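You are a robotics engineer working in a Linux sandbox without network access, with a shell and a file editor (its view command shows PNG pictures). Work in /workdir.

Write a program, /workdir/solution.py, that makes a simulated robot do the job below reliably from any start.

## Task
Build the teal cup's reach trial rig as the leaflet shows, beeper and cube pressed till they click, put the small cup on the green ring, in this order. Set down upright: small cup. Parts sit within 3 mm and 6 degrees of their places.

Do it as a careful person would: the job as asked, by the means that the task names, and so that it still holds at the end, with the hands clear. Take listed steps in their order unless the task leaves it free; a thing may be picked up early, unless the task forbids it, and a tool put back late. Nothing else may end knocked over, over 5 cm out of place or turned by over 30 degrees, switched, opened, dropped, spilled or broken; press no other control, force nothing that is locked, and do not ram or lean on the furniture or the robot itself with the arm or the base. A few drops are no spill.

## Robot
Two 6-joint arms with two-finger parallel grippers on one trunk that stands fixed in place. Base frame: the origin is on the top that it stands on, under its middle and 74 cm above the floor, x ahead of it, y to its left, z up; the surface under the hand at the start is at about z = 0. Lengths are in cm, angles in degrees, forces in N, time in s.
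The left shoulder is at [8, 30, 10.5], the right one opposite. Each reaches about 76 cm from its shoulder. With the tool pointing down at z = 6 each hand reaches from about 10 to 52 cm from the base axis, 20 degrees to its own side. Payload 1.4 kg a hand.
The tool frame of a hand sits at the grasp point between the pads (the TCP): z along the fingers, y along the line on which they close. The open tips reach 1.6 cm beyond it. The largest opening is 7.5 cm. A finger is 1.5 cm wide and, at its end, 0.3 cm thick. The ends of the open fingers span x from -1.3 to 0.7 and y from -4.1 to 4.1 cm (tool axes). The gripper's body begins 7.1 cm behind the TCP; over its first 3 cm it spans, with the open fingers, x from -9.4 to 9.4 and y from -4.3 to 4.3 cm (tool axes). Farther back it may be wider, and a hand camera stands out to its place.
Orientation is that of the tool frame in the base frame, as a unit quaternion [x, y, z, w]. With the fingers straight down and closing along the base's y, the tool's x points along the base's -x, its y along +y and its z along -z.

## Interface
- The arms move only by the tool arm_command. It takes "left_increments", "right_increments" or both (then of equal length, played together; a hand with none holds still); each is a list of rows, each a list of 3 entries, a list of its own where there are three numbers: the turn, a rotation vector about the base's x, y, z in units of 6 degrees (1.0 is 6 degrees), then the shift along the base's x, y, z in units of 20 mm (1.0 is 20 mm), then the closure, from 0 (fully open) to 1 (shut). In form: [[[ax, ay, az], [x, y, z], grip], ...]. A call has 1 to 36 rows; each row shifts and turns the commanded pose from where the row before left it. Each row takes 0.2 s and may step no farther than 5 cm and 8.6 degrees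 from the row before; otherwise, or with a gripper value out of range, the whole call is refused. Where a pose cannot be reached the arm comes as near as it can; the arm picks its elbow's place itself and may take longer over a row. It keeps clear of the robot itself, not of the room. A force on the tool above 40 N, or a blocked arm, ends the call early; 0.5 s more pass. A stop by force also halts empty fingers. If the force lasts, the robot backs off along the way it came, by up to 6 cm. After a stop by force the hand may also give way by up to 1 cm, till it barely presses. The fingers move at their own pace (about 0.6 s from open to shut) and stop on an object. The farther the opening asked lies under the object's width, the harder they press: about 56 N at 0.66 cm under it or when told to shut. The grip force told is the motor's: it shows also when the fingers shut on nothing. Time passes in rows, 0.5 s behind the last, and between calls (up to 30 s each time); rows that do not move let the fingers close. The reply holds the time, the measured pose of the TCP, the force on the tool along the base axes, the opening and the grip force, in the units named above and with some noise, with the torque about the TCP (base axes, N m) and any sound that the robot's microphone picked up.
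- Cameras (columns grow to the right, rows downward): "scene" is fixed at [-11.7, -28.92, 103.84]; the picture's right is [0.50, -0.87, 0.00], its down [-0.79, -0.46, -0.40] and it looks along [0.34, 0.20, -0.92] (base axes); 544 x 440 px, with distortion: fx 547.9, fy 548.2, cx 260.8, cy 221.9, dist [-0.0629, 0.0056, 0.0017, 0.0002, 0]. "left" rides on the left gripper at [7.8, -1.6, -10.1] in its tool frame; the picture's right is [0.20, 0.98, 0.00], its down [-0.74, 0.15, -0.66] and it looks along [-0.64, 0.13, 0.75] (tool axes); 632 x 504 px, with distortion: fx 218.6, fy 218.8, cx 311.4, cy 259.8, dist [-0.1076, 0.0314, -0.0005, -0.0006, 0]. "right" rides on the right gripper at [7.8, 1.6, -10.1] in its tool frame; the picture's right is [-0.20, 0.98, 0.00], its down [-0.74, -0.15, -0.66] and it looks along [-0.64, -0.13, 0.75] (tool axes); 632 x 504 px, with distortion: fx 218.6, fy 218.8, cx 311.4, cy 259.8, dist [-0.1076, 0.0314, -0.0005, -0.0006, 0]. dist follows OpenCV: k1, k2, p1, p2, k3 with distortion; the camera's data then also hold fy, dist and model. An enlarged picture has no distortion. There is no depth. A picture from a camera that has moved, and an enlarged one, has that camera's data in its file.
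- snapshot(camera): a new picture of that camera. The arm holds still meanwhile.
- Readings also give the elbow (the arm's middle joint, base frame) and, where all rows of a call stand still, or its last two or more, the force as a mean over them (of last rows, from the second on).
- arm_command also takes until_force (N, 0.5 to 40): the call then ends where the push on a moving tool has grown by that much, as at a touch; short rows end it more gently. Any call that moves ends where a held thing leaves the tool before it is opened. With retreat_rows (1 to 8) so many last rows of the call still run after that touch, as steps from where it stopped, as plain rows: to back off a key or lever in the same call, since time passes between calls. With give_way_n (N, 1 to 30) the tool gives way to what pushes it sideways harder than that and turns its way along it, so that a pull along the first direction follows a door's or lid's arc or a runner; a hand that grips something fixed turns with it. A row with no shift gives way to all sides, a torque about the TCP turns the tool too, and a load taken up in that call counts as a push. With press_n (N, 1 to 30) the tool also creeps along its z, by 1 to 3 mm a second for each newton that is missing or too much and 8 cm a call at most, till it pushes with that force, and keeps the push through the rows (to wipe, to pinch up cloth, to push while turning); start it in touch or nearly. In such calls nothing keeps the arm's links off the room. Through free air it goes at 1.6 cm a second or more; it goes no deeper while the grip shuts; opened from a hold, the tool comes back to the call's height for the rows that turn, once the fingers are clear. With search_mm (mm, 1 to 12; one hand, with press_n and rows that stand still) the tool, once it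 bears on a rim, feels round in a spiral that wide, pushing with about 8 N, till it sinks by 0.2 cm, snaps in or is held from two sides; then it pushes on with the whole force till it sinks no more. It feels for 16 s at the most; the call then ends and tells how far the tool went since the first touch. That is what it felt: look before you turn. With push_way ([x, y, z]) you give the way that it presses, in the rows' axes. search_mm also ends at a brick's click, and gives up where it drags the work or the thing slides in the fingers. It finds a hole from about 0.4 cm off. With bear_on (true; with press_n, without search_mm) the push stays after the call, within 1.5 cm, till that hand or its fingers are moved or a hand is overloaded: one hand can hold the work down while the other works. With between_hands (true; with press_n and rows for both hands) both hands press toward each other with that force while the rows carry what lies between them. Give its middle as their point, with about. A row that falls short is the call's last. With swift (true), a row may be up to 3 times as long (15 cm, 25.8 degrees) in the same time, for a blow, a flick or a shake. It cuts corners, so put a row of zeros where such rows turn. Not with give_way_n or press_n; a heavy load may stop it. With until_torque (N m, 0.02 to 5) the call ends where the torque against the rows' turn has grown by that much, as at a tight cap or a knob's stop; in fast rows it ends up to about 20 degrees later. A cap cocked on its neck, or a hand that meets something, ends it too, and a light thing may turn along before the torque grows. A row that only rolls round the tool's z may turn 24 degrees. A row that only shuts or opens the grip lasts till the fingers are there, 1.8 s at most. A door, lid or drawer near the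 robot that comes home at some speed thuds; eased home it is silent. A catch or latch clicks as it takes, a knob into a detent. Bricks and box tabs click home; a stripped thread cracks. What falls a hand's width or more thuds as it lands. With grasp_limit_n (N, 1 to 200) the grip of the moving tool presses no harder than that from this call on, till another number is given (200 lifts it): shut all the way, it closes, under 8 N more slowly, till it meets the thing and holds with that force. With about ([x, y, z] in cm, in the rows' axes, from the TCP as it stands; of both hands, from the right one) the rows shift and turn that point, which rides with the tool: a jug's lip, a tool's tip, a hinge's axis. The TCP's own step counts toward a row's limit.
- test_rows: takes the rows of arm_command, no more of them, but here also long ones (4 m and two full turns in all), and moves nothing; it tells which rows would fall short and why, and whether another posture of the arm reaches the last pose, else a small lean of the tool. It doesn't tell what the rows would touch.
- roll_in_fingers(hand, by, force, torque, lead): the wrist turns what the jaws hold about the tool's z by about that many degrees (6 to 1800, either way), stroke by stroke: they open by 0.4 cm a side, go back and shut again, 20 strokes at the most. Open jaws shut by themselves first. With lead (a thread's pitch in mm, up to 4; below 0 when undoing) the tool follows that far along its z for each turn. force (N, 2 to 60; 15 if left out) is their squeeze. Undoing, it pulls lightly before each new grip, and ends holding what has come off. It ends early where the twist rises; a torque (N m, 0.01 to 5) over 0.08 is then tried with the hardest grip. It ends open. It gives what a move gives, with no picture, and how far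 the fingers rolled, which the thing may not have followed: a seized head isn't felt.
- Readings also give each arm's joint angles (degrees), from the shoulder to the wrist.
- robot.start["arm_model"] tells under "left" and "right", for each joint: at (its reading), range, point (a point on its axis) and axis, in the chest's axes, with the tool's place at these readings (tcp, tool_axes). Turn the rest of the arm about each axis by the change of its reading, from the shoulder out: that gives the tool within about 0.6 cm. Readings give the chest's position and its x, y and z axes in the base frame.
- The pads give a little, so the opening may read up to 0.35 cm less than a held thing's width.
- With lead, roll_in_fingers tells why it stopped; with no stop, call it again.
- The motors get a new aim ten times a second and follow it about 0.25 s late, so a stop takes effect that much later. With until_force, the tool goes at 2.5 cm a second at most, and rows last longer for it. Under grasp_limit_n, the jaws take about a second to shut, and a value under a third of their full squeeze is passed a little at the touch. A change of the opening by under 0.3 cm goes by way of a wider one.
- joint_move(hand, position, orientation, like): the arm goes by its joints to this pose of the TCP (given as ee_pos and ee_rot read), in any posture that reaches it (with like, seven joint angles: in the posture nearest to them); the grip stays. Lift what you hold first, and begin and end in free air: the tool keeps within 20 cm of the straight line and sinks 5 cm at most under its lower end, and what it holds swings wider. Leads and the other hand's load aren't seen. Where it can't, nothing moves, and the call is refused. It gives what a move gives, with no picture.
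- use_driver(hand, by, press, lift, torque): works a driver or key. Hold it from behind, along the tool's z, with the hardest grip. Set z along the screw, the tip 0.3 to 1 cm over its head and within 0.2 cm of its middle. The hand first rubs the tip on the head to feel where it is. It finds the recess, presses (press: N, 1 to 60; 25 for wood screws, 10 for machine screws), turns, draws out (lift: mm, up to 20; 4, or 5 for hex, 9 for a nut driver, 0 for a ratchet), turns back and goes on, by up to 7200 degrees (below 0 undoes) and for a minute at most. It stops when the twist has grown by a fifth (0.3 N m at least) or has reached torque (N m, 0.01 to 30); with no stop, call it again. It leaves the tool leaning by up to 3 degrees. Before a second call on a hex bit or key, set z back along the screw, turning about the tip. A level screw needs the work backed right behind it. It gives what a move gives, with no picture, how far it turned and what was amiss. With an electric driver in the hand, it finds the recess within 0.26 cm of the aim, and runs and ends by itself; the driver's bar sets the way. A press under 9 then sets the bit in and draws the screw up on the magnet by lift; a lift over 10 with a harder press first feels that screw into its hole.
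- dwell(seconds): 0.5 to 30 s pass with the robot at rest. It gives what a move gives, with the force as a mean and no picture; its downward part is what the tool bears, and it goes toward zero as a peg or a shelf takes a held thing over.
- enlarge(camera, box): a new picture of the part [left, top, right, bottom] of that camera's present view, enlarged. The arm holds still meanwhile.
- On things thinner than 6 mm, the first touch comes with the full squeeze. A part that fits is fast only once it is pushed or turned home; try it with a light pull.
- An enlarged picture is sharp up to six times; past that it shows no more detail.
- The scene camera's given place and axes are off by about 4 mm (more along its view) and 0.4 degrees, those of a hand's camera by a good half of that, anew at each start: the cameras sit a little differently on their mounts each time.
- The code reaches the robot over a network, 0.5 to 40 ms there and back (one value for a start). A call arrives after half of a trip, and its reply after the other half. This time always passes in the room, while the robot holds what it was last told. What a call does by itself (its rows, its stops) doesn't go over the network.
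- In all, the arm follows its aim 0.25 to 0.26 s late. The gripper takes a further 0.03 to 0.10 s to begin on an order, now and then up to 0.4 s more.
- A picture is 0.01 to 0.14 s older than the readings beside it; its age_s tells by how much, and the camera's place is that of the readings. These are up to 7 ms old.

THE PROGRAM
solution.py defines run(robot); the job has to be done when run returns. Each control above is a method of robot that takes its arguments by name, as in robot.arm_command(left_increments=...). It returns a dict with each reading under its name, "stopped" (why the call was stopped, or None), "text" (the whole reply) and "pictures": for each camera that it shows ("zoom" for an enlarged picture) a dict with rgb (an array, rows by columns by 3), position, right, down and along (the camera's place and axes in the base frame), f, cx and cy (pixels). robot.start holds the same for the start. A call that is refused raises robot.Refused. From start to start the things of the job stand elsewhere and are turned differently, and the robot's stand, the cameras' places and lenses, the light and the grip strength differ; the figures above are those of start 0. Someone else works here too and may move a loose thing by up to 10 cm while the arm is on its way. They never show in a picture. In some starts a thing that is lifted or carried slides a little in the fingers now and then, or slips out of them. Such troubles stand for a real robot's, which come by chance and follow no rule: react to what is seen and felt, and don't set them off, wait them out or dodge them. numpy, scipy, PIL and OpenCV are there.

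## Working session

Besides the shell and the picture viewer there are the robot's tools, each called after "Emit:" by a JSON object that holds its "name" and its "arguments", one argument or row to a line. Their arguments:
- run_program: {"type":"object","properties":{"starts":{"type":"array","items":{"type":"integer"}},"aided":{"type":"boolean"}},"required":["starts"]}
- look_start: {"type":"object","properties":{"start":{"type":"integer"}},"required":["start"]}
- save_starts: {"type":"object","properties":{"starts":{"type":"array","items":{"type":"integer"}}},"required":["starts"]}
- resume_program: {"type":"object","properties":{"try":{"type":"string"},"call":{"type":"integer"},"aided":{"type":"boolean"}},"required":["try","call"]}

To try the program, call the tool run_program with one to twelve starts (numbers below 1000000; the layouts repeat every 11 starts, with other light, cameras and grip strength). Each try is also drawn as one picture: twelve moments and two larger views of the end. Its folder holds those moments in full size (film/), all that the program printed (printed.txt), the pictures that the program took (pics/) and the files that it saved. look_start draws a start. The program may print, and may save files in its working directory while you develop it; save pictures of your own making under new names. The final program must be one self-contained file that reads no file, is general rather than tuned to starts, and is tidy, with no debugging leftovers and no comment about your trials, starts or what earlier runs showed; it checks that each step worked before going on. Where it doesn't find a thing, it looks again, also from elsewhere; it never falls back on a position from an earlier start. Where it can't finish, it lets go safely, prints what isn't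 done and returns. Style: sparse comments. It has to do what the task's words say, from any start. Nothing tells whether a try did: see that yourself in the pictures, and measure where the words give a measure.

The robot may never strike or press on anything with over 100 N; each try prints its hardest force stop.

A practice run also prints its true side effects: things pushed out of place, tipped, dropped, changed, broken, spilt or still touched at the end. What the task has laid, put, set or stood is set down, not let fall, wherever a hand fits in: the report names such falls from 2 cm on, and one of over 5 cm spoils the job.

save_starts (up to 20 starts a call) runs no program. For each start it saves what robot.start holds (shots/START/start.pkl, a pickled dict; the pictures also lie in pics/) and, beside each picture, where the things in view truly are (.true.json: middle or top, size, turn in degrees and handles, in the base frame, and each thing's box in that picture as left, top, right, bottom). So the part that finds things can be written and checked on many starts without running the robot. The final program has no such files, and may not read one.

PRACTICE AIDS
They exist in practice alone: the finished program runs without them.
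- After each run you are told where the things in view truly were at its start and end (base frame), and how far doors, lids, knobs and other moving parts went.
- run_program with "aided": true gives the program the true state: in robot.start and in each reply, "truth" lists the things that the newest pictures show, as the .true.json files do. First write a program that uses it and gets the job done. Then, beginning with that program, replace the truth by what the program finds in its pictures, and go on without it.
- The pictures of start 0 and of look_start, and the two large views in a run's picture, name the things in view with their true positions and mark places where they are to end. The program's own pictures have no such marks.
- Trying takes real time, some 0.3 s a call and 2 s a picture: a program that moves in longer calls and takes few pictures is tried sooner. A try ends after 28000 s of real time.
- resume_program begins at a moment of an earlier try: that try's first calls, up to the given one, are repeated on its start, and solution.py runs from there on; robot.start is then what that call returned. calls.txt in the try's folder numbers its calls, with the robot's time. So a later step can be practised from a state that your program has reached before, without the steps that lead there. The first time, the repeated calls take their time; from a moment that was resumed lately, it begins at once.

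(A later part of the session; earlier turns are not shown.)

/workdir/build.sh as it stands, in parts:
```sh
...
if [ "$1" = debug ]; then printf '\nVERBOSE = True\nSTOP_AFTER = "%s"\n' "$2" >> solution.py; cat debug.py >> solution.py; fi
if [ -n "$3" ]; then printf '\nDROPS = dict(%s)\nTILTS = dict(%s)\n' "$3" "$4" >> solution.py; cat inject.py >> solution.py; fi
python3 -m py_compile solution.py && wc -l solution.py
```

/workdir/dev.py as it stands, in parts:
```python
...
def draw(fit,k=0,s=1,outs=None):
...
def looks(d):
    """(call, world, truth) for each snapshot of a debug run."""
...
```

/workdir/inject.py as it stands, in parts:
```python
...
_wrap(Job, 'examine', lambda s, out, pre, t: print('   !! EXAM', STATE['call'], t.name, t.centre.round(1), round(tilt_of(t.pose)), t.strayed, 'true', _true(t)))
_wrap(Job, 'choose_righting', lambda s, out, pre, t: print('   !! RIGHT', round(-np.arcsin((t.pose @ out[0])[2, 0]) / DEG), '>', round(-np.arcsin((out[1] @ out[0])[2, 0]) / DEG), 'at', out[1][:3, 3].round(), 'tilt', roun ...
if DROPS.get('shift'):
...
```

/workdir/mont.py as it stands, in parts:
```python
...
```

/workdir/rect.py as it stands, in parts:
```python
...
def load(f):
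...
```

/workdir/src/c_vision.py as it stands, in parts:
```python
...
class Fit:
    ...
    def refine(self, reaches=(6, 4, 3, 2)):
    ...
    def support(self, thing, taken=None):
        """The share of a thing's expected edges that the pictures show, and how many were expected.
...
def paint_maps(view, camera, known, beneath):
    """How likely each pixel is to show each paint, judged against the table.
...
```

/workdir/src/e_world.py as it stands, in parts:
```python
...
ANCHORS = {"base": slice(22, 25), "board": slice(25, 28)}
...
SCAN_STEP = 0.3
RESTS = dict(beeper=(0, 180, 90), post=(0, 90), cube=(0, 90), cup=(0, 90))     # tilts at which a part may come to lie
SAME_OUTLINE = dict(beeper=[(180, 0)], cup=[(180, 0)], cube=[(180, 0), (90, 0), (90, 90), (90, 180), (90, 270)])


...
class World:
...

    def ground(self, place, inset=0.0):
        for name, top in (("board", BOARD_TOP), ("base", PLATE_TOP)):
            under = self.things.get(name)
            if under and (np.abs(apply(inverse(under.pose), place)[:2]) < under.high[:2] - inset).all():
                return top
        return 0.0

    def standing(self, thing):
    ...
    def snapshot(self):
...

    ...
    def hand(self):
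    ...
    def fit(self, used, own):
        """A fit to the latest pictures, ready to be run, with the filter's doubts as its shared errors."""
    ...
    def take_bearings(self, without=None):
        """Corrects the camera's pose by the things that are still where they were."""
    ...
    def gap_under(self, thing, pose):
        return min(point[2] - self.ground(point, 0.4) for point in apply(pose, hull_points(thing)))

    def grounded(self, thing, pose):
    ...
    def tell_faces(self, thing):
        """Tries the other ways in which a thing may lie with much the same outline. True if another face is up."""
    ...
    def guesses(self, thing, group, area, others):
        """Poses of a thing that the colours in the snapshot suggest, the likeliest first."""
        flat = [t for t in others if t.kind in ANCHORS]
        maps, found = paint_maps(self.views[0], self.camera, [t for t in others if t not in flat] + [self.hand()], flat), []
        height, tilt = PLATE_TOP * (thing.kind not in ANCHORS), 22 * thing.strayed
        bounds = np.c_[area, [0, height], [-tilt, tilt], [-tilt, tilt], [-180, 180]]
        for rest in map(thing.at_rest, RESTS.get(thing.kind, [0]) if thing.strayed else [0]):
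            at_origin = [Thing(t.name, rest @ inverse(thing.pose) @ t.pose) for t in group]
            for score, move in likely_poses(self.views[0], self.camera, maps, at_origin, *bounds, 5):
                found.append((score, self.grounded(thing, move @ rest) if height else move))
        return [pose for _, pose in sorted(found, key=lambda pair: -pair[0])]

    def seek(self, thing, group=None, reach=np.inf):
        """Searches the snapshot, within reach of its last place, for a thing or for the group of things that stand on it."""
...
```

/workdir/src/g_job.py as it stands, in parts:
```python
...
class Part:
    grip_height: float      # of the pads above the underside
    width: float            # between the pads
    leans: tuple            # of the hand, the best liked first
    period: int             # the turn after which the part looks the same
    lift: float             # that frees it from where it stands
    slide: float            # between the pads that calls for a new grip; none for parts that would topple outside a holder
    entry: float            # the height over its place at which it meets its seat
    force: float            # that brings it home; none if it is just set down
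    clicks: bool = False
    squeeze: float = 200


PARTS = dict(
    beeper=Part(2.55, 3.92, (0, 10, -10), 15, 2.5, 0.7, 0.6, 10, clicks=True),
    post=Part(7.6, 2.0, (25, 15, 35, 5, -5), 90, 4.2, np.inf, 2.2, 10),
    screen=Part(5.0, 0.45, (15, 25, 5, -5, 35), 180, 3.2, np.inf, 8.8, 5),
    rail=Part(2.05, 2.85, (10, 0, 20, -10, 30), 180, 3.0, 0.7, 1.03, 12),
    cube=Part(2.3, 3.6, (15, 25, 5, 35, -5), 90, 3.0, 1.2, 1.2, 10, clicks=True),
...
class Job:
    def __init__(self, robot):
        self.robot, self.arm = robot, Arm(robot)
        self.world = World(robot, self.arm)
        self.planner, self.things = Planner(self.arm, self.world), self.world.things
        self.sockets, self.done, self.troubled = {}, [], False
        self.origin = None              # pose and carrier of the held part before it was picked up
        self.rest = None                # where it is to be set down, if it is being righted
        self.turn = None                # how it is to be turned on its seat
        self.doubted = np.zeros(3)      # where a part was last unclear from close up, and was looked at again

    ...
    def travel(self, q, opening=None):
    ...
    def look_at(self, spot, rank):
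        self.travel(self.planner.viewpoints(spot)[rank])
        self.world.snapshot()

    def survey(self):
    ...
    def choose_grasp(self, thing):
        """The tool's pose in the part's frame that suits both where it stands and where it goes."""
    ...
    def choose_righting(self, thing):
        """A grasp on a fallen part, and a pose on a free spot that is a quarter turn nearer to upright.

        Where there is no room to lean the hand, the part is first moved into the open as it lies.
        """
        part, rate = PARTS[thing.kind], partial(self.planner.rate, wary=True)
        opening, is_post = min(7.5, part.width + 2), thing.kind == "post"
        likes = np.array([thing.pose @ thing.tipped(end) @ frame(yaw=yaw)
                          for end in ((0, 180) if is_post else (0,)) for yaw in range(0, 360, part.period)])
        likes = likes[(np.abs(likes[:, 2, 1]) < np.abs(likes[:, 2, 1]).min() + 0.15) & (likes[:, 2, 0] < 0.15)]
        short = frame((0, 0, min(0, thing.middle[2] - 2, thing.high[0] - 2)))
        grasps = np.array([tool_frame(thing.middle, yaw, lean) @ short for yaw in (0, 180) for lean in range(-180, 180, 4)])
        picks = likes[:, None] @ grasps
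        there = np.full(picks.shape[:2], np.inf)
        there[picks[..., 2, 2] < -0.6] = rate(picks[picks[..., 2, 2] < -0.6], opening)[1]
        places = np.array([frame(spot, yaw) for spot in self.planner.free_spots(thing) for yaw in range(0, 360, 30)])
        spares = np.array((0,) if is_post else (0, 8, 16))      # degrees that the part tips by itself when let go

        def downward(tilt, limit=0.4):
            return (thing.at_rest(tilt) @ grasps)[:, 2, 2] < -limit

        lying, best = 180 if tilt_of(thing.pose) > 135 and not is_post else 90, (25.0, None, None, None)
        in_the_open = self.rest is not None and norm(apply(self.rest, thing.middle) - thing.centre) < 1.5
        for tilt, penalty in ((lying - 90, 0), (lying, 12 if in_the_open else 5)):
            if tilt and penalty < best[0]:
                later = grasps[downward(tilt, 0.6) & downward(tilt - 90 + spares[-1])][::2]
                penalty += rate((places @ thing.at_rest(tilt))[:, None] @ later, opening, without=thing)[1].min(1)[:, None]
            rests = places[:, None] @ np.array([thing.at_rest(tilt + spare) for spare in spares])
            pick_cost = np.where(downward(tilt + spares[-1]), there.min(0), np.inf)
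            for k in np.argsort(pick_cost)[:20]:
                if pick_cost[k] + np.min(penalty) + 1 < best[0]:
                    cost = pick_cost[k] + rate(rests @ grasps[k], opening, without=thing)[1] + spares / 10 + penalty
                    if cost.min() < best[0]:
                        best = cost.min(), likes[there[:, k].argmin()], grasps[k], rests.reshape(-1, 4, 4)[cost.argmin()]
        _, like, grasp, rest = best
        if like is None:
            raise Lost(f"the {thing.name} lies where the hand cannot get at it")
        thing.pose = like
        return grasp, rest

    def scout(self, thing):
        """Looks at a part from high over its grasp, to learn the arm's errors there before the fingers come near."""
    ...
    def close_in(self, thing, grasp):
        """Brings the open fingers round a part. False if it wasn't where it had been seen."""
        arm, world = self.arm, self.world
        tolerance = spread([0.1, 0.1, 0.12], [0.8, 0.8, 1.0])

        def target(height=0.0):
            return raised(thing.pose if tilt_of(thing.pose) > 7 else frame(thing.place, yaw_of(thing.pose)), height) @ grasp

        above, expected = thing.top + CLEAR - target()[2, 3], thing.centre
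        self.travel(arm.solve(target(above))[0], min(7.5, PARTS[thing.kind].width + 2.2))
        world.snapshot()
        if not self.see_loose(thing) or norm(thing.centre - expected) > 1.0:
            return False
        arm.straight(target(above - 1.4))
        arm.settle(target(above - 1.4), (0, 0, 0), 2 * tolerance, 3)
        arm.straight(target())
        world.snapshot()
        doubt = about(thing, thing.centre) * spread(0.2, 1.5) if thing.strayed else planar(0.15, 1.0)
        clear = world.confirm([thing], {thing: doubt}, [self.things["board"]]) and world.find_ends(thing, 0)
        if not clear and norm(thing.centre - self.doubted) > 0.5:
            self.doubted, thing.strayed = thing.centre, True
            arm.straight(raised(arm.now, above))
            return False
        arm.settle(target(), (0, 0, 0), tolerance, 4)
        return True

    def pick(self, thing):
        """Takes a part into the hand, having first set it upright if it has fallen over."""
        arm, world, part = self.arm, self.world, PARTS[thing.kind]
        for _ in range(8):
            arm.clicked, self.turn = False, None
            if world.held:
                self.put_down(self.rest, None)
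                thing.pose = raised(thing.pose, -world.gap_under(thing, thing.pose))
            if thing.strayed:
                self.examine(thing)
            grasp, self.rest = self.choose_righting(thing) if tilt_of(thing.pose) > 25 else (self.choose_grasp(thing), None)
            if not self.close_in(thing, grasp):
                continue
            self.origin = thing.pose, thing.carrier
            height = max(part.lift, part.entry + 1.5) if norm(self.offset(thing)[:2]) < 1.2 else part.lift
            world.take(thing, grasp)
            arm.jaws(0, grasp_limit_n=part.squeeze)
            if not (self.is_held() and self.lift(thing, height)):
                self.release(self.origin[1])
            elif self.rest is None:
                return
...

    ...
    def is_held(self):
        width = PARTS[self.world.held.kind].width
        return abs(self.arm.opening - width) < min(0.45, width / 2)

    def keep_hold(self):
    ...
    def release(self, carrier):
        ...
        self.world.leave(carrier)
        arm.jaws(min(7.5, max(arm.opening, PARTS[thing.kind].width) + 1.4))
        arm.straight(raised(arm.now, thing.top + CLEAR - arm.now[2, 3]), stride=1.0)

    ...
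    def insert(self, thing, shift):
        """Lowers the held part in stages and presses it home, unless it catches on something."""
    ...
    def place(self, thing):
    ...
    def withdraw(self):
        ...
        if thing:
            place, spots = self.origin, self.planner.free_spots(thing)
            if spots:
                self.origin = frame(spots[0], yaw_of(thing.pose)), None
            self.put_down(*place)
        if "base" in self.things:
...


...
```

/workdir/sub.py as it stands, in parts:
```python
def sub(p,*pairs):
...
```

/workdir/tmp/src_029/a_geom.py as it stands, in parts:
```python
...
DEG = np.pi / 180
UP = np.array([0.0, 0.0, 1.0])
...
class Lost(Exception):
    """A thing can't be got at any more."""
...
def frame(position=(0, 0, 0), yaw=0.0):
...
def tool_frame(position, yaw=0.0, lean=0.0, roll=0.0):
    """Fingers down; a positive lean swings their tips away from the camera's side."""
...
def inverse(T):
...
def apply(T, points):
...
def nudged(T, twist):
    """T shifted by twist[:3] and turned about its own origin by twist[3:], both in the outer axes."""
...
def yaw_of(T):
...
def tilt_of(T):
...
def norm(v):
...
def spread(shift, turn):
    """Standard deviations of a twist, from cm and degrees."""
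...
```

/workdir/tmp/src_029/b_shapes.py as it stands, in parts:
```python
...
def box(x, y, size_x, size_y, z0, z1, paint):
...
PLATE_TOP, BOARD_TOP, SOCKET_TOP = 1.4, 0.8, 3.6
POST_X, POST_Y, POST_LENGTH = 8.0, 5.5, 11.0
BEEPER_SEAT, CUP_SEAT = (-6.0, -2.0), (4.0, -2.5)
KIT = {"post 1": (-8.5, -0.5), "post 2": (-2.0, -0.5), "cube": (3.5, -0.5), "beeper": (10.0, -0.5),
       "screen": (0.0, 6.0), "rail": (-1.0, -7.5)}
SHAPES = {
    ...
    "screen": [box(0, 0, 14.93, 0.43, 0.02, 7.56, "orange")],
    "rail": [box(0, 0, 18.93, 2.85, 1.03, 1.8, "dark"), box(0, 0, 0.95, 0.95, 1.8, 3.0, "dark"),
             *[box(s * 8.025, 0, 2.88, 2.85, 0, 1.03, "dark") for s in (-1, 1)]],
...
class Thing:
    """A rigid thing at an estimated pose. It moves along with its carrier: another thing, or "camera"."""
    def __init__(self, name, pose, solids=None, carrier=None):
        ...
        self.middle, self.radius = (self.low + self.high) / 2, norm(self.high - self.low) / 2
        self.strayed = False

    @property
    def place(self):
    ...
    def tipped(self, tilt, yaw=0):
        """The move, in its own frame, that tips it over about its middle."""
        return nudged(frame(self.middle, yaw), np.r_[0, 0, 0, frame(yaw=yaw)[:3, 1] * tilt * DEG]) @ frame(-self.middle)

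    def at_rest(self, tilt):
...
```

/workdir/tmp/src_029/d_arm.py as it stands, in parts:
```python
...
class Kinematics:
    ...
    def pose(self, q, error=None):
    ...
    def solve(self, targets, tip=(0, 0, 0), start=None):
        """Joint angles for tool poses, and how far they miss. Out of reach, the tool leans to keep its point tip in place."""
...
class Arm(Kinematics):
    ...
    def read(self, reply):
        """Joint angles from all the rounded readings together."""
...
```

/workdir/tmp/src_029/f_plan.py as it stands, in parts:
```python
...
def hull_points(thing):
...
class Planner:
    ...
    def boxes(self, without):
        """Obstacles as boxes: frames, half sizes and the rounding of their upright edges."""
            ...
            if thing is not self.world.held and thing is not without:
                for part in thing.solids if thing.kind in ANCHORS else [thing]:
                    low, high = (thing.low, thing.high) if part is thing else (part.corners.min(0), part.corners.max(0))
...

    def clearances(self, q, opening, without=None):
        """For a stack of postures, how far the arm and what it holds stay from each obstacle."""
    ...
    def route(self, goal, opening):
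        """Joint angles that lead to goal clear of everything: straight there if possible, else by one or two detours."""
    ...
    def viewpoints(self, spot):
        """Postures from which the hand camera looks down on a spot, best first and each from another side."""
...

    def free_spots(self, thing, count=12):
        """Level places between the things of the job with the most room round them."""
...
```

View /workdir/tmp/m.png

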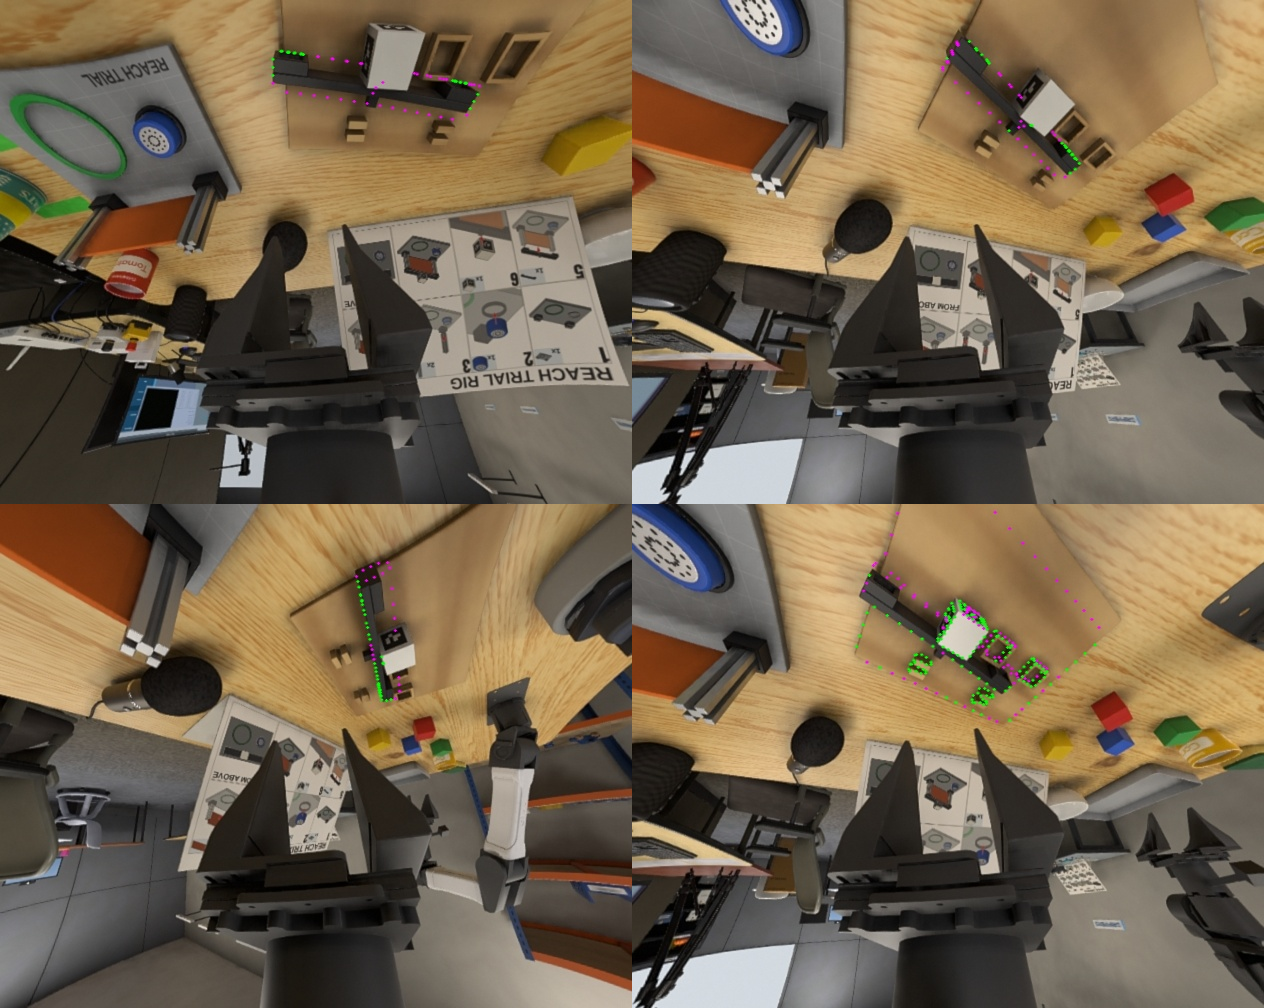

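```bash
cd /workdir && python3 - <<'E'
import glob,re,os
tot=0; ev=[]
for d in sorted(glob.glob('runs/0*')):
    f=d+'/debug.txt'
    if not os.path.exists(f): continue
    T=open(f).read()
    if 'DROP' in T: continue
    if 'place cup' in T or 'Not in place' in T: tot+=1
    cur=None
    for l in T.split('\n'):
        if l.startswith('== '): cur=l[3:].split(' call')[0]
        if '!!' in l and 'held thing left' in l: ev.append((d[5:],cur,'left',l.split()[1]))
        if 'SLID' in l: ev.append((d[5:],cur,'slid'))
print(tot)
for e in ev:
    if e[2]=='left': print(e)
import collections
print(collections.Counter(e[1] for e in ev if e[2]=='slid'))
E
```

```text
95
('019_start120', 'place cup', 'left', '191')
('028_start134', 'place beeper', 'left', '16')
('030_start149', 'place cube', 'left', '190')
('030_start151', 'place cube', 'left', '177')
('032_start160', 'place rail', 'left', '147')
('032_start162', 'place rail', 'left', '136')
('032_start166', 'place beeper', 'left', '15')
('032_start166', 'place cup', 'left', '221')
Counter({'place screen': 7, 'place cup': 5, 'place cube': 5, 'place post 1': 5, 'pick screen': 3, 'pick post 2': 2, 'place rail': 2, 'pick post 1': 1})
```

```bash
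cd /workdir && cat dev.py | head -80; cat runs/032_start162/calls.txt | sed -n 158,170p | cut -c1-200; python3 - <<'E'
import pickle
L,S=pickle.load(open('/workdir/runs/032_start162/log.pkl','rb'))
print(S['arm_model']['right'])
E
```

```text
import glob,json,pickle,os,time,sys
for f in sorted(glob.glob('/workdir/src/[a-z]_*.py')): exec(compile(open(f).read(),f,'exec'))
from mont import mont
np.set_printoptions(precision=2,suppress=True,linewidth=170)
def loadpic(f):
    f=f[:-4] if f.endswith('.png') else f
    P=json.load(open(f+'.json')); P['rgb']=cv2.imread(f+'.png')[:,:,::-1].copy(); return P
NAMES={'trial base':'base','slotted post':'post','orange screen':'screen','top rail':'rail','marker cube':'cube','blue beeper':'beeper','small cup':'cup'}
def truth_things(tr):
    out={}
    for t in tr:
        if t['name'] in NAMES:
            n=NAMES[t['name']]
            if n=='post': n='post 2' if 'post 1' in out else 'post 1'
            out[n]=Thing(n,frame([*t['centre'][:2],t['foot_top_z'][0]],t['yaw']))
    if all(k in out for k in KIT):
        A=np.array([KIT[k] for k in KIT]); B=np.array([out[k].place[:2] for k in KIT]); a=A-A.mean(0); b=B-B.mean(0)
        yaw=np.arctan2((a[:,0]*b[:,1]-a[:,1]*b[:,0]).sum(),(a*b).sum())/DEG
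        T=frame((0,0,0),yaw); T[:2,3]=B.mean(0)-T[:2,:2]@A.mean(0); out['board']=Thing('board',T)
    return out
def draw(fit,k=0,s=1,outs=None):
    v=fit.views[k]; im=cv2.resize(v.rgb[:,:,::-1].astype('u1'),None,fx=s,fy=s,interpolation=cv2.INTER_CUBIC)
    for o in (fit.found if outs is None else outs):
        if o.view is v:
            good=(o.quality>0.3)&(np.abs(o.error())<1.2) if hasattr(o,'quality') else np.ones(len(o.pixels),bool)
            for p,g in zip(o.pixels,good):
                cv2.circle(im,tuple(np.rint(((p+.5)*s-.5)*16).astype(int)),16 if s==1 else 22,(0,255,0) if g else (255,0,255),-1,cv2.LINE_AA,4)
    return im
def meas(r,h='right'):
    T=np.eye(4); T[:3,3]=r[h+'_ee_pos']; T[:3,:3]=Rotation.from_quat(r[h+'_ee_rot']).as_matrix(); return T
def shots_of(d):
    log=pickle.load(open(d+'/log.pkl','rb')); files=sorted(f for f in glob.glob(d+'/pics/*.png') if '/000_' not in f)
    out=[]; k=0
    for tag,cmd,r,p in log[1:]:
        if tag=='go': last=r
        if tag in('snap','zoom'):
            P=loadpic(files[k]); k+=1
            if tag=='snap': out.append(dict(r=last,cmd=cmd,views=[View(P)],truth=r.get('truth')))
            else: out[-1]['views'].append(View(P))
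    return log[0][2],out

class FakeRobot:
    def __init__(s,start): s.start=start
def looks(d):
    """(call, world, truth) for each snapshot of a debug run."""
    LOG,st=pickle.load(open(d+'/log.pkl','rb')); st['pictures']={'right':loadpic(d+'/pics/000_right')}; truth=None
    files=sorted(f for f in glob.glob(d+'/pics/*.png') if '/000_' not in f)
    shots=[e for e in LOG if e[0] in('snapshot','enlarge')]
    if len(files)!=len(shots): print('pictures',len(files),'calls',len(shots))
    k=-1
    for e in LOG:
        if e[0] in('snapshot','enlarge'): k+=1
        if e[0]=='snapshot': truth=e[2].get('truth')
        if e[0]=='world':
            c,s=e[1],e[2]
            def make(c=c,s=s,k=k):
                r=FakeRobot(st); a=Arm(r); a.q=s['q']; a.error=s['error'].copy(); a.opening=s['opening']; w=World(r,a); w.covariance=s['cov'].copy(); w.eye=s['eye']
                w.things={n:Thing(n,p) for n,(p,_) in s['things'].items()}
                for n,(_,by) in s['things'].items(): w.things[n].carrier=w.things.get(by,by)
                w.held=w.things.get(s['held']); w.grip=w.first_grip=s["grip"]; w.views=[View(loadpic(files[k]))]
                w.zooms=[View(loadpic(files[k+1]))] if k+1<len(files) and 'zoom' in files[k+1] else []
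                return w
            yield c,s,make,truth
158 332.9 s snapshot
159 341.3 s enlarge
160 354.2 s arm_command
161 354.3 s snapshot
162 362.9 s arm_command
163 362.9 s snapshot
164 369.0 s arm_command
165 369.1 s snapshot
166 376.0 s arm_command
167 376.1 s snapshot
168 384.4 s arm_command
169 384.4 s snapshot
170 392.1 s arm_command
{'at': [0.47, 26.31, 0.0, 73.8, 81.65, 89.68, 0.64], 'range': [[-148.0, 173.0], [-88.0, 118.0], [0.0, 0.0], [2.0, 175.0], [-88.0, 88.0], [2.0, 178.0], [-118.0, 118.0]], 'point': [[6.0, -30.0, -4.09], [8.0, -29.98, 0.0], [8.0, -29.98, 0.0], [19.7, -29.88, 23.67], [44.87, -29.68, 25.27], [48.59, -29.65, 17.75], [44.54, -29.66, 14.35]], 'axis': [[0.0, 0.0, 1.0], [-0.0083, 1.0, 0.0], [0.0, 0.0, 0.0], [-0.0083, 1.0, 0.0], [-0.0083, 1.0, 0.0], [-0.9995, -0.0083, 0.0308], [-0.0308, 0.0053, -0.9995]], 'slides': [False, False, False, False, False, False, False], 'tcp': [39.74, -29.58, 1.39], 'tool_axes': [[-0.9995, 0.0029, 0.0308], [0.003, 1.0, 0.0053], [-0.0308, 0.0053, -0.9995]]}
```

```bash
cd /workdir && cp -r src tmp/src_032 && grep -n -B3 -A3 'Setback' runs/032_start162/debug.txt | grep -v fit | cut -c1-170 | sed -n 8,70p; python3 - <<'E'
import pickle,numpy as np
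np.set_printoptions(precision=1,suppress=True,linewidth=170)
L,S=pickle.load(open('/workdir/runs/032_start162/log.pkl','rb'))
n=0
for e in L:
    if e[0]=='state' and n>172: print(n,'aim',e[1],'q',e[2],'bias',e[3])
    if e[0] not in('state','world'): n+=1
E
```

```text
--
427:Setback: the rail was not seen clearly.
428-   !! recover 171
429-    [172] straight at [22.93 -8.42 22.46] lead [-0.07  0.4  -1.12  1.44 -0.2  -0.63] F [-0.3 -0.5 -1.5] w 4.25 
430-== pick rail call 172 t=399.5 cpu=216
--
476-   !! look_at 179
477:Setback: no clear way was found for the arm.
478-   !! recover 179
479-    [180] straight at [18.19 18.47 21.3 ] lead [ 0.18 -0.93  2.   -1.23 -0.09 -0.15] F [ 0.  -2.7 -2.6] w 4.25 
480-== pick rail call 180 t=433.7 cpu=243
--
523-   !! look_at 186
524:Setback: no clear way was found for the arm.
525-   !! recover 186
526-    [187] straight at [11.34 15.31 21.46] lead [ 0.8  -0.47 -0.24  0.35  0.53  0.06] F [-0.6 -1.6 -1.9] w 4.25 
527-== pick rail call 187 t=456.8 cpu=261
--
547-   !! look_at 190
548-    [191] travel at [11.51 15.53 17.8 ] lead [ 1.15 -3.24  2.03 -1.79  0.61  0.58] F [0.2 1.4 1. ] w 4.25 
549:Setback: the arm was held up (it fell short).
550-   !! recover 191
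551-    [192] straight at [12.1  15.8  19.91] lead [ 0.73 -1.33  0.41 -0.4   0.41 -0.08] F [ 1.2 -1.4 -1. ] w 4.25 
552-== pick rail call 192 t=471.7 cpu=272
--
595-   !! look_at 198
596:Setback: no clear way was found for the arm.
597-   !! recover 198
598-    [199] straight at [11.43 10.14 24.75] lead [ 0.14 -0.12 -0.2   0.05 -0.05  0.42] F [-0.6 -1.5 -0.5] w 4.25 
599-== pick rail call 199 t=496.7 cpu=292
--
616-   !! look_at 201
617-    [202] travel at [18.39 18.48 18.45] lead [-0.36 -2.63  3.13 -2.16 -1.54  0.85] F [0.  0.6 0.6] w 4.25 
618:Setback: the arm was held up (it fell short).
619-   !! recover 202
620-    [203] straight at [18.65 18.78 21.21] lead [-0.19 -1.75  3.31 -2.05 -0.42  0.47] F [-1.7 -3.2 -1.4] w 4.25 
621-== pick rail call 203 t=506.6 cpu=297
--
663-   !! look_at 209
664:Setback: no clear way was found for the arm.
665-Stopped: too many setbacks.
666-   !! recover 209
667-    [210] straight at [11.38 10.21 24.69] lead [ 0.22  0.16 -1.33  1.06 -0.06 -0.06] F [ 0.3 -1.3 -1.9] w 4.25 
173 aim [80.7 -4.  93.1 45.5 82.3 -5.8] q [79.9 -2.3 91.6 46.7 82.2 -6.4] bias [ 0.1 -0.5 -0.1  0.6 -0.2 -0.3]
176 aim [82.1 -1.3 93.1 42.8 83.7 -4.9] q [81.1 -1.  91.7 44.1 82.6 -5.6] bias [ 0.4 -0.9  0.5 -0.   0.2  0.1]
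178 aim [ 69.7  29.8  59.   58.6  56.1 -40.9] q [ 69.5  30.1  58.3  59.   56.8 -40.5] bias [ 0.7 -0.8  0.7 -0.6  0.5  0.3]
180 aim [ 69.8  33.1  46.6  67.8  56.7 -40.8] q [ 69.6  34.1  44.6  69.   56.8 -40.7] bias [ 0.5 -0.9  1.  -0.7 -0.   0. ]
181 aim [ 63.6  24.2  57.9  68.8  52.7 -47.7] q [ 63.2  26.6  56.1  69.3  53.5 -47.6] bias [ 0.5 -0.9  1.  -0.7 -0.   0. ]
183 aim [ 63.7  23.7  58.   68.   52.4 -46.9] q [ 63.3  26.5  56.2  69.5  53.2 -47.5] bias [ 0.5 -1.4  1.2 -0.8 -0.3  0.2]
185 aim [83.7  7.1 90.5 34.5 84.2 -3.7] q [82.7  8.9 89.5 35.3 83.1 -4.3] bias [ 0.5 -1.9  1.3 -1.  -0.4  0.2]
187 aim [83.1  8.8 82.  42.  82.9 -4.4] q [82.3  9.3 82.3 41.7 82.4 -4.5] bias [ 0.7 -1.5  0.8 -0.6  0.2  0.2]
188 aim [83.9  8.6 90.  34.9 84.8 -3.7] q [82.8 10.3 87.7 36.9 84.2 -4.3] bias [ 0.7 -1.5  0.8 -0.6  0.2  0.2]
191 aim [84.   6.9 90.7 34.3 84.8 -3.7] q [82.9 10.2 88.7 36.1 84.2 -4.3] bias [ 0.8 -2.   1.4 -1.2  0.2  0.2]
192 aim [82.6 11.5 80.1 43.6 83.8 -4.7] q [81.9 12.9 79.7 44.  83.4 -4.6] bias [ 0.   0.  -0.3  0.1  0.   0. ]
193 aim [ 69.   30.7  58.   59.3  55.6 -41.3] q [ 69.3  30.9  57.3  59.7  56.5 -41.4] bias [ 0.   0.  -0.3  0.1  0.   0. ]
195 aim [ 68.9  28.6  59.5  58.   55.3 -40.4] q [ 69.2  30.6  57.7  59.3  56.3 -41.2] bias [-0.1 -0.6  0.3 -0.4 -0.3  0.3]
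197 aim [81.6 -2.3 93.6 42.  83.  -4.7] q [81.1 -0.9 92.1 43.1 82.2 -5.6] bias [-0.1 -1.   0.9 -0.7 -0.5  0.4]
199 aim [81.   0.3 83.9 49.7 81.8 -5.5] q [80.8  0.4 84.1 49.7 81.9 -5.9] bias [ 0.2 -1.   1.  -0.8  0.   0.5]
200 aim [ 69.2  29.7  59.3  58.3  55.7 -40.8] q [ 69.4  30.8  56.9  59.9  56.9 -41.1] bias [ 0.2 -1.   1.  -0.8  0.   0.5]
202 aim [ 69.   27.7  60.8  57.   55.1 -40.1] q [ 69.4  30.3  57.6  59.2  56.6 -40.9] bias [ 0.  -1.5  1.6 -1.4 -0.5  0.6]
203 aim [ 69.2  34.4  44.3  69.   56.6 -41.3] q [ 69.3  36.2  41.   71.   57.  -41.8] bias [ 0.   0.  -0.3  0.1  0.   0. ]
204 aim [ 63.1  25.   56.8  68.9  52.7 -47.7] q [ 63.1  26.4  56.4  69.1  53.6 -47.4] bias [ 0.   0.  -0.3  0.1  0.   0. ]
206 aim [ 63.5  24.6  56.9  68.8  52.4 -47.4] q [ 63.4  26.2  56.4  69.2  53.5 -47.5] bias [ 0.1 -0.4 -0.2  0.1 -0.3  0. ]
208 aim [81.7 -2.1 92.6 42.8 82.9 -5.1] q [81.2 -0.6 91.9 43.2 82.2 -5.4] bias [ 0.  -0.8 -0.   0.  -0.6  0. ]
210 aim [81.1  0.6 82.9 50.6 81.7 -5.8] q [80.9  0.5 84.2 49.5 81.8 -5.7] bias [ 0.2 -0.9  0.2 -0.  -0.   0. ]
211 aim [-35.  -35.9 109.   82.3  74.2 -32.6] q [-32.  -35.3 109.5  81.2  76.3 -29.5] bias [ 0.2 -0.9  0.2 -0.  -0.   0. ]
```

```bash
cd /workdir && cat > tmp/t1.py <<'E'
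import os; os.chdir('/workdir'); import sys; sys.path.insert(0,'.')
from dev import *
for c,s,make,truth in looks('runs/032_start162'):
    if c in (179,186,198):
        w=make(); p=Planner(w.arm,w); r=w.things['rail']; print(c,w.arm.q,r.centre,tilt_of(r.pose),yaw_of(r.pose))
        V=p.viewpoints(r.centre)
        for k,q in enumerate(V[:5]):
            g=p.clearances(np.array([w.arm.q,q]),4.25)
            try: res=len(p.route(q,4.25))
            except Trouble as e: res=str(e)
            print(k,q,w.arm.pose(q)[:3,3],g.min(1),g.argmin(1),g.shape[1],res)
E
OMP_NUM_THREADS=1 python3 tmp/t1.py; sed -n 455,477p runs/032_start162/debug.txt | cut -c1-110 | grep -v 'v1 rail'
```

```text
179 [ 69.52  30.13  58.31  59.    56.79 -40.48] [ 9.64 29.91  1.52] 0.04993040569759459 -90.8548421334359
0 [ 69.15  30.04  58.57  58.83  55.95 -40.96] [18.37 18.3  18.26] [4.24 4.44] [7 7] 42 1
1 [83.03  9.56 88.7  35.9  84.23 -4.27] [11.39 15.49 18.26] [4.24 4.05] [7 3] 42 1
2 [116.74  41.92  29.45  86.8  138.37  80.73] [-6.32 18.19 21.71] [4.24 1.02] [7 3] 42 no clear way was found for the arm
3 [74.54 50.11 30.   75.11 76.13 76.7 ] [14.05 24.19 15.74] [4.24 0.78] [7 7] 42 3
4 [ 93.9   50.66   8.    86.8  105.9   29.97] [ 6.17 21.31 22.08] [ 4.24 -3.21] [7 7] 42 there is no room for the hand
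186 [82.68  8.94 89.53 35.3  83.1  -4.3 ] [ 9.64 29.91  1.52] 0.04993040569759459 -90.8548421334359
0 [83.02  9.57 88.7  35.89 84.23 -4.29] [11.39 15.49 18.26] [4.23 4.06] [3 3] 42 1
1 [ 69.14  30.05  58.55  58.83  55.96 -40.97] [18.37 18.3  18.26] [4.23 4.44] [3 7] 42 1
2 [116.73  41.94  29.42  86.8  138.38  80.72] [-6.32 18.19 21.71] [4.23 1.01] [3 3] 42 no clear way was found for the arm
3 [74.54 50.12 30.   75.11 76.14 76.69] [14.05 24.18 15.74] [4.23 0.78] [3 7] 42 3
4 [ 93.89  48.45  12.51  86.8  105.92  29.96] [ 6.22 20.44 21.75] [ 4.23 -2.68] [3 7] 42 there is no room for the hand
198 [81.08 -0.88 92.13 43.12 82.22 -5.59] [ 9.62 29.91  1.51] 0.020641453881762466 -90.93025871659042
0 [81.52 -0.85 92.21 43.06 83.17 -5.38] [11.37 10.23 21.75] [4.88 4.68] [3 3] 42 1
1 [ 69.16  29.94  58.75  58.76  55.96 -40.97] [18.35 18.29 18.25] [4.88 4.44] [3 7] 42 1
2 [116.79  41.86  29.58  86.8  138.38  80.78] [-6.35 18.17 21.7 ] [4.88 1.03] [3 3] 42 no clear way was found for the arm
3 [74.56 50.12 30.   75.12 76.15 76.7 ] [14.03 24.21 15.74] [4.88 0.76] [3 7] 42 3
4 [ 93.93  48.39  12.64  86.8  105.93  29.98] [ 6.19 20.44 21.74] [ 4.88 -2.69] [3 7] 42 there is no room for the hand
   !! look_at 177
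    [178] travel at [18.31 18.39 18.23] lead [ 0.18 -0.29  0.71 -0.41 -0.7  -0.44] F [-1.6 -2.  -1.6] w 4.25 
  fit254 [179] v1 base:0.00/0 board:0.00/0 post 1:0.00/0 post 2:0.00/0 cube:0.00/0 beeper:0.00/0 screen:0.00/0
   !! look_at 179
Setback: no clear way was found for the arm.
```

```bash
cd /workdir && python3 - <<'E'
from sub import sub
sub('src/b_shapes.py',
("""        self.strayed = False

""", """        self.hinge = 90 * (self.kind == "rail")     # the yaw from its y to the axis about which it tips over
        self.strayed = False

"""),
("""        return nudged(frame(self.middle, yaw), np.r_[0, 0, 0, frame(yaw=yaw)[:3, 1] * tilt * DEG]) @ frame(-self.middle)
""", """        axis = frame(yaw=self.hinge + yaw)[:3, 1]
        return nudged(frame(self.middle), np.r_[0, 0, 0, axis * tilt * DEG]) @ frame(-self.middle)
"""),
("""BEEPER_SEAT, CUP_SEAT = (-6.0, -2.0), (4.0, -2.5)
""", """BEEPER_SEAT, CUP_SEAT = (-6.0, -2.0), (4.0, -2.5)
PEG_WIDTH = 0.95
"""),
("box(0, 0, 0.95, 0.95, 1.8, 3.0, \"dark\")", "box(0, 0, PEG_WIDTH, PEG_WIDTH, 1.8, 3.0, \"dark\")"),
)
sub('src/e_world.py',
("""RESTS = dict(beeper=(0, 180, 90), post=(0, 90), cube=(0, 90), cup=(0, 90))     # tilts at which a part may come to lie
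SAME_OUTLINE = dict(beeper=[(180, 0)], cup=[(180, 0)], cube=[(180, 0), (90, 0), (90, 90), (90, 180), (90, 270)])
""", """# Tilts at which a part may come to lie, and tilts about some yaw that leave its outline much the same.
RESTS = dict(beeper=(0, 180, 90), post=(0, 90), rail=(0, 90), cube=(0, 90), cup=(0, 90))
SAME_OUTLINE = dict(beeper=[(180, 0)], rail=[(180, 0), (90, 0), (90, 180)], cup=[(180, 0)],
                    cube=[(180, 0), (90, 0), (90, 90), (90, 180), (90, 270)])
OWN_FEET = Thing("feet", frame(), [box(6, y, *size, "hand") for y in (-30, 30) for size in ((9, 22, 0, 2), (8, 8, 0, 12))])
"""),
("""    def ground(self, place, inset=0.0):
        for name, top in (("board", BOARD_TOP), ("base", PLATE_TOP)):
            under = self.things.get(name)
            if under and (np.abs(apply(inverse(under.pose), place)[:2]) < under.high[:2] - inset).all():
                return top
        return 0.0
""", """    def ground(self, points, inset=0.0):
        height = 0.0
        for name, top in (("base", PLATE_TOP), ("board", BOARD_TOP)):
            if under := self.things.get(name):
                over = (np.abs(apply(inverse(under.pose), points)[..., :2]) < under.high[:2] - inset).all(-1)
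                height = np.where(over, top, height)
        return height
"""),
("""        return min(point[2] - self.ground(point, 0.4) for point in apply(pose, hull_points(thing)))
""", """        points = apply(pose, hull_points(thing))
        return (points[:, 2] - self.ground(points, 0.4)).min()
"""),
("""        maps, found = paint_maps(self.views[0], self.camera, [t for t in others if t not in flat] + [self.hand()], flat), []
""", """        known = [t for t in others if t not in flat] + [self.hand(), OWN_FEET]
        maps, found = paint_maps(self.views[0], self.camera, known, flat), []
"""),
)
src=open('src/f_plan.py').read()
i=src.index("    def free_spots")
src=src[:i]+'''    def free_places(self, thing, count=12):
        """Upright poses on level ground between the things of the job, by the room round them, that many for each yaw."""
        things = self.world.things
        ys = [t.place[1] for t in things.values() if t is not thing]
        poses = np.array([[frame((x, y, 0), yaw_of(things["board"].pose) + yaw) for yaw in range(0, 360, 30)]
                          for x in range(14, 31) for y in np.arange(min(ys), max(ys) + 1)])
        outline = hull_points(thing)
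        outline = outline[outline[:, 2] == thing.low[2]] * (1 + 0.8 / thing.high) * [1, 1, 0]
        points = apply(poses[:, :, None], outline)
        heights = self.world.ground(points)
        poses[..., 2, 3] = heights[..., 0]
        room = np.where(np.ptp(heights, axis=-1) == 0, np.inf, 0)
        for pose, half, _ in zip(*self.boxes(thing)):
            gap = norm(np.maximum(np.abs(apply(inverse(pose), points)) - half, 0)[..., :2]).min(-1)
            room = np.minimum(room, np.where(pose[2, 3] + half[2] > heights[..., 0] + 0.1, gap, np.inf))
        chosen = []
        for spot, yaw in zip(*np.unravel_index(np.argsort(-room, None)[:(room > 0.3).sum()], room.shape)):
            others = [poses[k, j, :2, 3] for k, j in chosen if j == yaw]
            if len(others) < count and all(norm(poses[spot, yaw, :2, 3] - other) > 5 for other in others):
                chosen.append((spot, yaw))
        return np.array([poses[index] for index in chosen]).reshape(-1, 4, 4)
'''
open('src/f_plan.py','w').write(src)
sub('src/f_plan.py',
("for part in thing.solids if thing.kind in ANCHORS else [thing]:", "for part in thing.solids if thing.kind in (*ANCHORS, \"rail\") else [thing]:"),
)
sub('src/g_job.py',
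("""    squeeze: float = 200

""", """    squeeze: float = 200
    spare: float = 16       # the tilt from which it rights itself gently when let go

"""),
("np.inf, 2.2, 10),", "np.inf, 2.2, 10, spare=0),"),
("0.7, 1.03, 12),", "0.7, 1.03, 12, spare=28),"),
("""        self.travel(self.planner.viewpoints(spot)[rank])
        self.world.snapshot()
""", """        q = self.planner.viewpoints(spot)[rank]
        if norm(q - self.arm.q) > 4:
            self.travel(q)
        self.world.snapshot()
"""),
("""        Where there is no room to lean the hand, the part is first moved into the open as it lies.
        \"\"\"
        part, rate = PARTS[thing.kind], partial(self.planner.rate, wary=True)
        opening, is_post = min(7.5, part.width + 2), thing.kind == "post"
""", """        Where there is no room to lean the hand, the part is first moved into the open as it lies.
        The rail is taken by its peg.
        \"\"\"
        part, rate, is_post = PARTS[thing.kind], partial(self.planner.rate, wary=True), thing.kind == "post"
        aim, short, width = thing.middle, min(0, thing.middle[2] - 2, thing.high[0] - 2), part.width
        if thing.kind == "rail":
            aim, short, width = (0, 0, 2.7), -1.15, PEG_WIDTH
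        opening = min(7.5, width + 2)
"""),
("""        likes = likes[(np.abs(likes[:, 2, 1]) < np.abs(likes[:, 2, 1]).min() + 0.15) & (likes[:, 2, 0] < 0.15)]
        short = frame((0, 0, min(0, thing.middle[2] - 2, thing.high[0] - 2)))
        grasps = np.array([tool_frame(thing.middle, yaw, lean) @ short for yaw in (0, 180) for lean in range(-180, 180, 4)])
""", """        across, hinge = (likes @ frame(yaw=thing.hinge))[:, 2, :2].T
        likes = likes[(np.abs(hinge) < np.abs(hinge).min() + 0.15) & (across < 0.15)]
        grasps = np.array([tool_frame(aim, thing.hinge + yaw, lean) @ frame(short * UP)
                           for yaw in (0, 180) for lean in range(-180, 180, 4)])
"""),
("""        places = np.array([frame(spot, yaw) for spot in self.planner.free_spots(thing) for yaw in range(0, 360, 30)])
        spares = np.array((0,) if is_post else (0, 8, 16))      # degrees that the part tips by itself when let go
""", """        places, spares = self.planner.free_places(thing), np.unique(np.linspace(0, part.spare, 3))
        if not len(places):
            raise Lost(f"there is no room to set the {thing.name} upright")
"""),
("""        lying, best = 180 if tilt_of(thing.pose) > 135 and not is_post else 90, (25.0, None, None, None)
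""", """        lying, best = min(90 * round(tilt_of(thing.pose) / 90), 90 if is_post else 180), (25.0, None, None, None)
"""),
("((lying - 90, 0), (lying,", "((max(lying - 90, 0), 0), (lying,"),
("""        return grasp, rest

""", """        return grasp, width, rest

    def plan_pick(self, thing):
        \"\"\"The grasp, the width between the pads, and where the part is to be set down if it can't be mounted from there.\"\"\"
        if tilt_of(thing.pose) < 25:
            grasp, width = self.choose_grasp(thing), PARTS[thing.kind].width
            posture = self.arm.solve(thing.pose @ grasp)[0]
            if thing.kind != "rail" or self.planner.clearances(posture[None], width + 2).min() > 0:
                return grasp, width, None
        return self.choose_righting(thing)

"""),
("min(7.5, PARTS[thing.kind].width + 2.2))", "min(7.5, self.width + 2.2))"),
("""            grasp, self.rest = self.choose_righting(thing) if tilt_of(thing.pose) > 25 else (self.choose_grasp(thing), None)
""", """            grasp, self.width, self.rest = self.plan_pick(thing)
"""),
("""        width = PARTS[self.world.held.kind].width
        return abs(self.arm.opening - width) < min(0.45, width / 2)
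""", """        return abs(self.arm.opening - self.width) < min(0.45, self.width / 2)
"""),
("max(arm.opening, PARTS[thing.kind].width) + 1.4", "max(arm.opening, self.width) + 1.4"),
("""        self.rest = None                # where""", """        self.width = None               # of the held part between the pads
        self.rest = None                # where"""),
("""            place, spots = self.origin, self.planner.free_spots(thing)
            if spots:
                self.origin = frame(spots[0], yaw_of(thing.pose)), None
""", """            place, others = self.origin, self.planner.free_places(thing)
            if len(others):
                self.origin = max(others, key=lambda pose: pose[:3, 0] @ thing.pose[:3, 0]), None
"""),
)
sub('inject.py', ("(t.pose @ out[0])[2, 0]) / DEG), '>', round(-np.arcsin((out[1] @ out[0])[2, 0]) / DEG), 'at', out[1][:3, 3].round(), 'tilt', round(tilt_of(out[1]))",
 "(t.pose @ out[0])[2, 0]) / DEG), '>', round(-np.arcsin((out[2] @ out[0])[2, 0]) / DEG), 'at', out[2][:3, 3].round(), 'tilt', round(tilt_of(out[2]))"))
E
cat > tmp/t2.py <<'E'
import os; os.chdir('/workdir'); import sys; sys.path.insert(0,'.')
from dev import *
ims=[]
for c,s,make,truth in looks('runs/032_start162'):
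    if c in (140,142,144,146,148,156):
        w=make(); p=Planner(w.arm,w); r=w.things['rail']; r.strayed=True; r.carrier=None
        w.take_bearings(r); t=time.time()
        ok=w.seek(r,reach=13); print(c,ok,r.centre,round(tilt_of(r.pose)),r.pose[:3,0],r.pose[:3,2],round(time.time()-t,1))
        if not ok: continue
        print('  faces',w.tell_faces(r),r.centre,round(tilt_of(r.pose)),r.pose[:3,2])
        f=w.fit([r],{r:spread(0.05,0.5)}).refine((3,2)); print('  support',f.support(r)); ims.append(draw(f))
        if c in(140,148):
            j=Job.__new__(Job); j.arm,j.world,j.planner,j.things,j.rest=w.arm,w,p,w.things,None; t=time.time()
            P=p.free_places(r); print(len(P),time.time()-t,[(tuple(x[:3,3].round(1).tolist()),round(yaw_of(x))) for x in P[:8]])
            g,wd,rest=j.choose_righting(r); print(time.time()-t)
            for T in (r.pose@g,rest@g):
                q,cost=p.rate(T[None],3,without=r); print('  tool',T[:3,3],'z',T[:3,2],'x',T[:3,0],q,cost,p.clearances(q,3).min())
            print('  rest',rest[:3,3],tilt_of(rest))
cv2.imwrite('tmp/m.png',np.vstack([np.hstack(ims[:2]),np.hstack(ims[2:4])]))
E
OMP_NUM_THREADS=1 python3 tmp/t2.py
```

```text
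140 True [22.47 -7.8   2.52] 88 [-0.31 -0.95  0.02] [ 0.95 -0.31  0.04] 3.6
  faces False [22.55 -7.75  2.23] 90 [ 0.95 -0.31  0.  ]
  support (np.float64(0.6490685730878168), np.float64(38.599999999999994))
8 1.8903522491455078 [((17.0, -3.2, 0.8), -105), ((17.0, -3.2, 0.8), 75), ((14.0, -57.2, 0.0), 105), ((14.0, -57.2, 0.0), -75), ((26.0, -21.2, 0.0), 165), ((26.0, -21.2, 0.0), -15), ((14.0, -57.2, 0.0), -135), ((14.0, -57.2, 0.0), 45)]Traceback (most recent call last):
  File "/workdir/tmp/t2.py", line 15, in <module>
    g,wd,rest=j.choose_righting(r); print(time.time()-t)
              ~~~~~~~~~~~~~~~~~^^^
  File "/workdir/src/g_job.py", line 244, in choose_righting
    raise Lost(f"the {thing.name} lies where the hand cannot get at it")
dev.Lost: the rail lies where the hand cannot get at it
```

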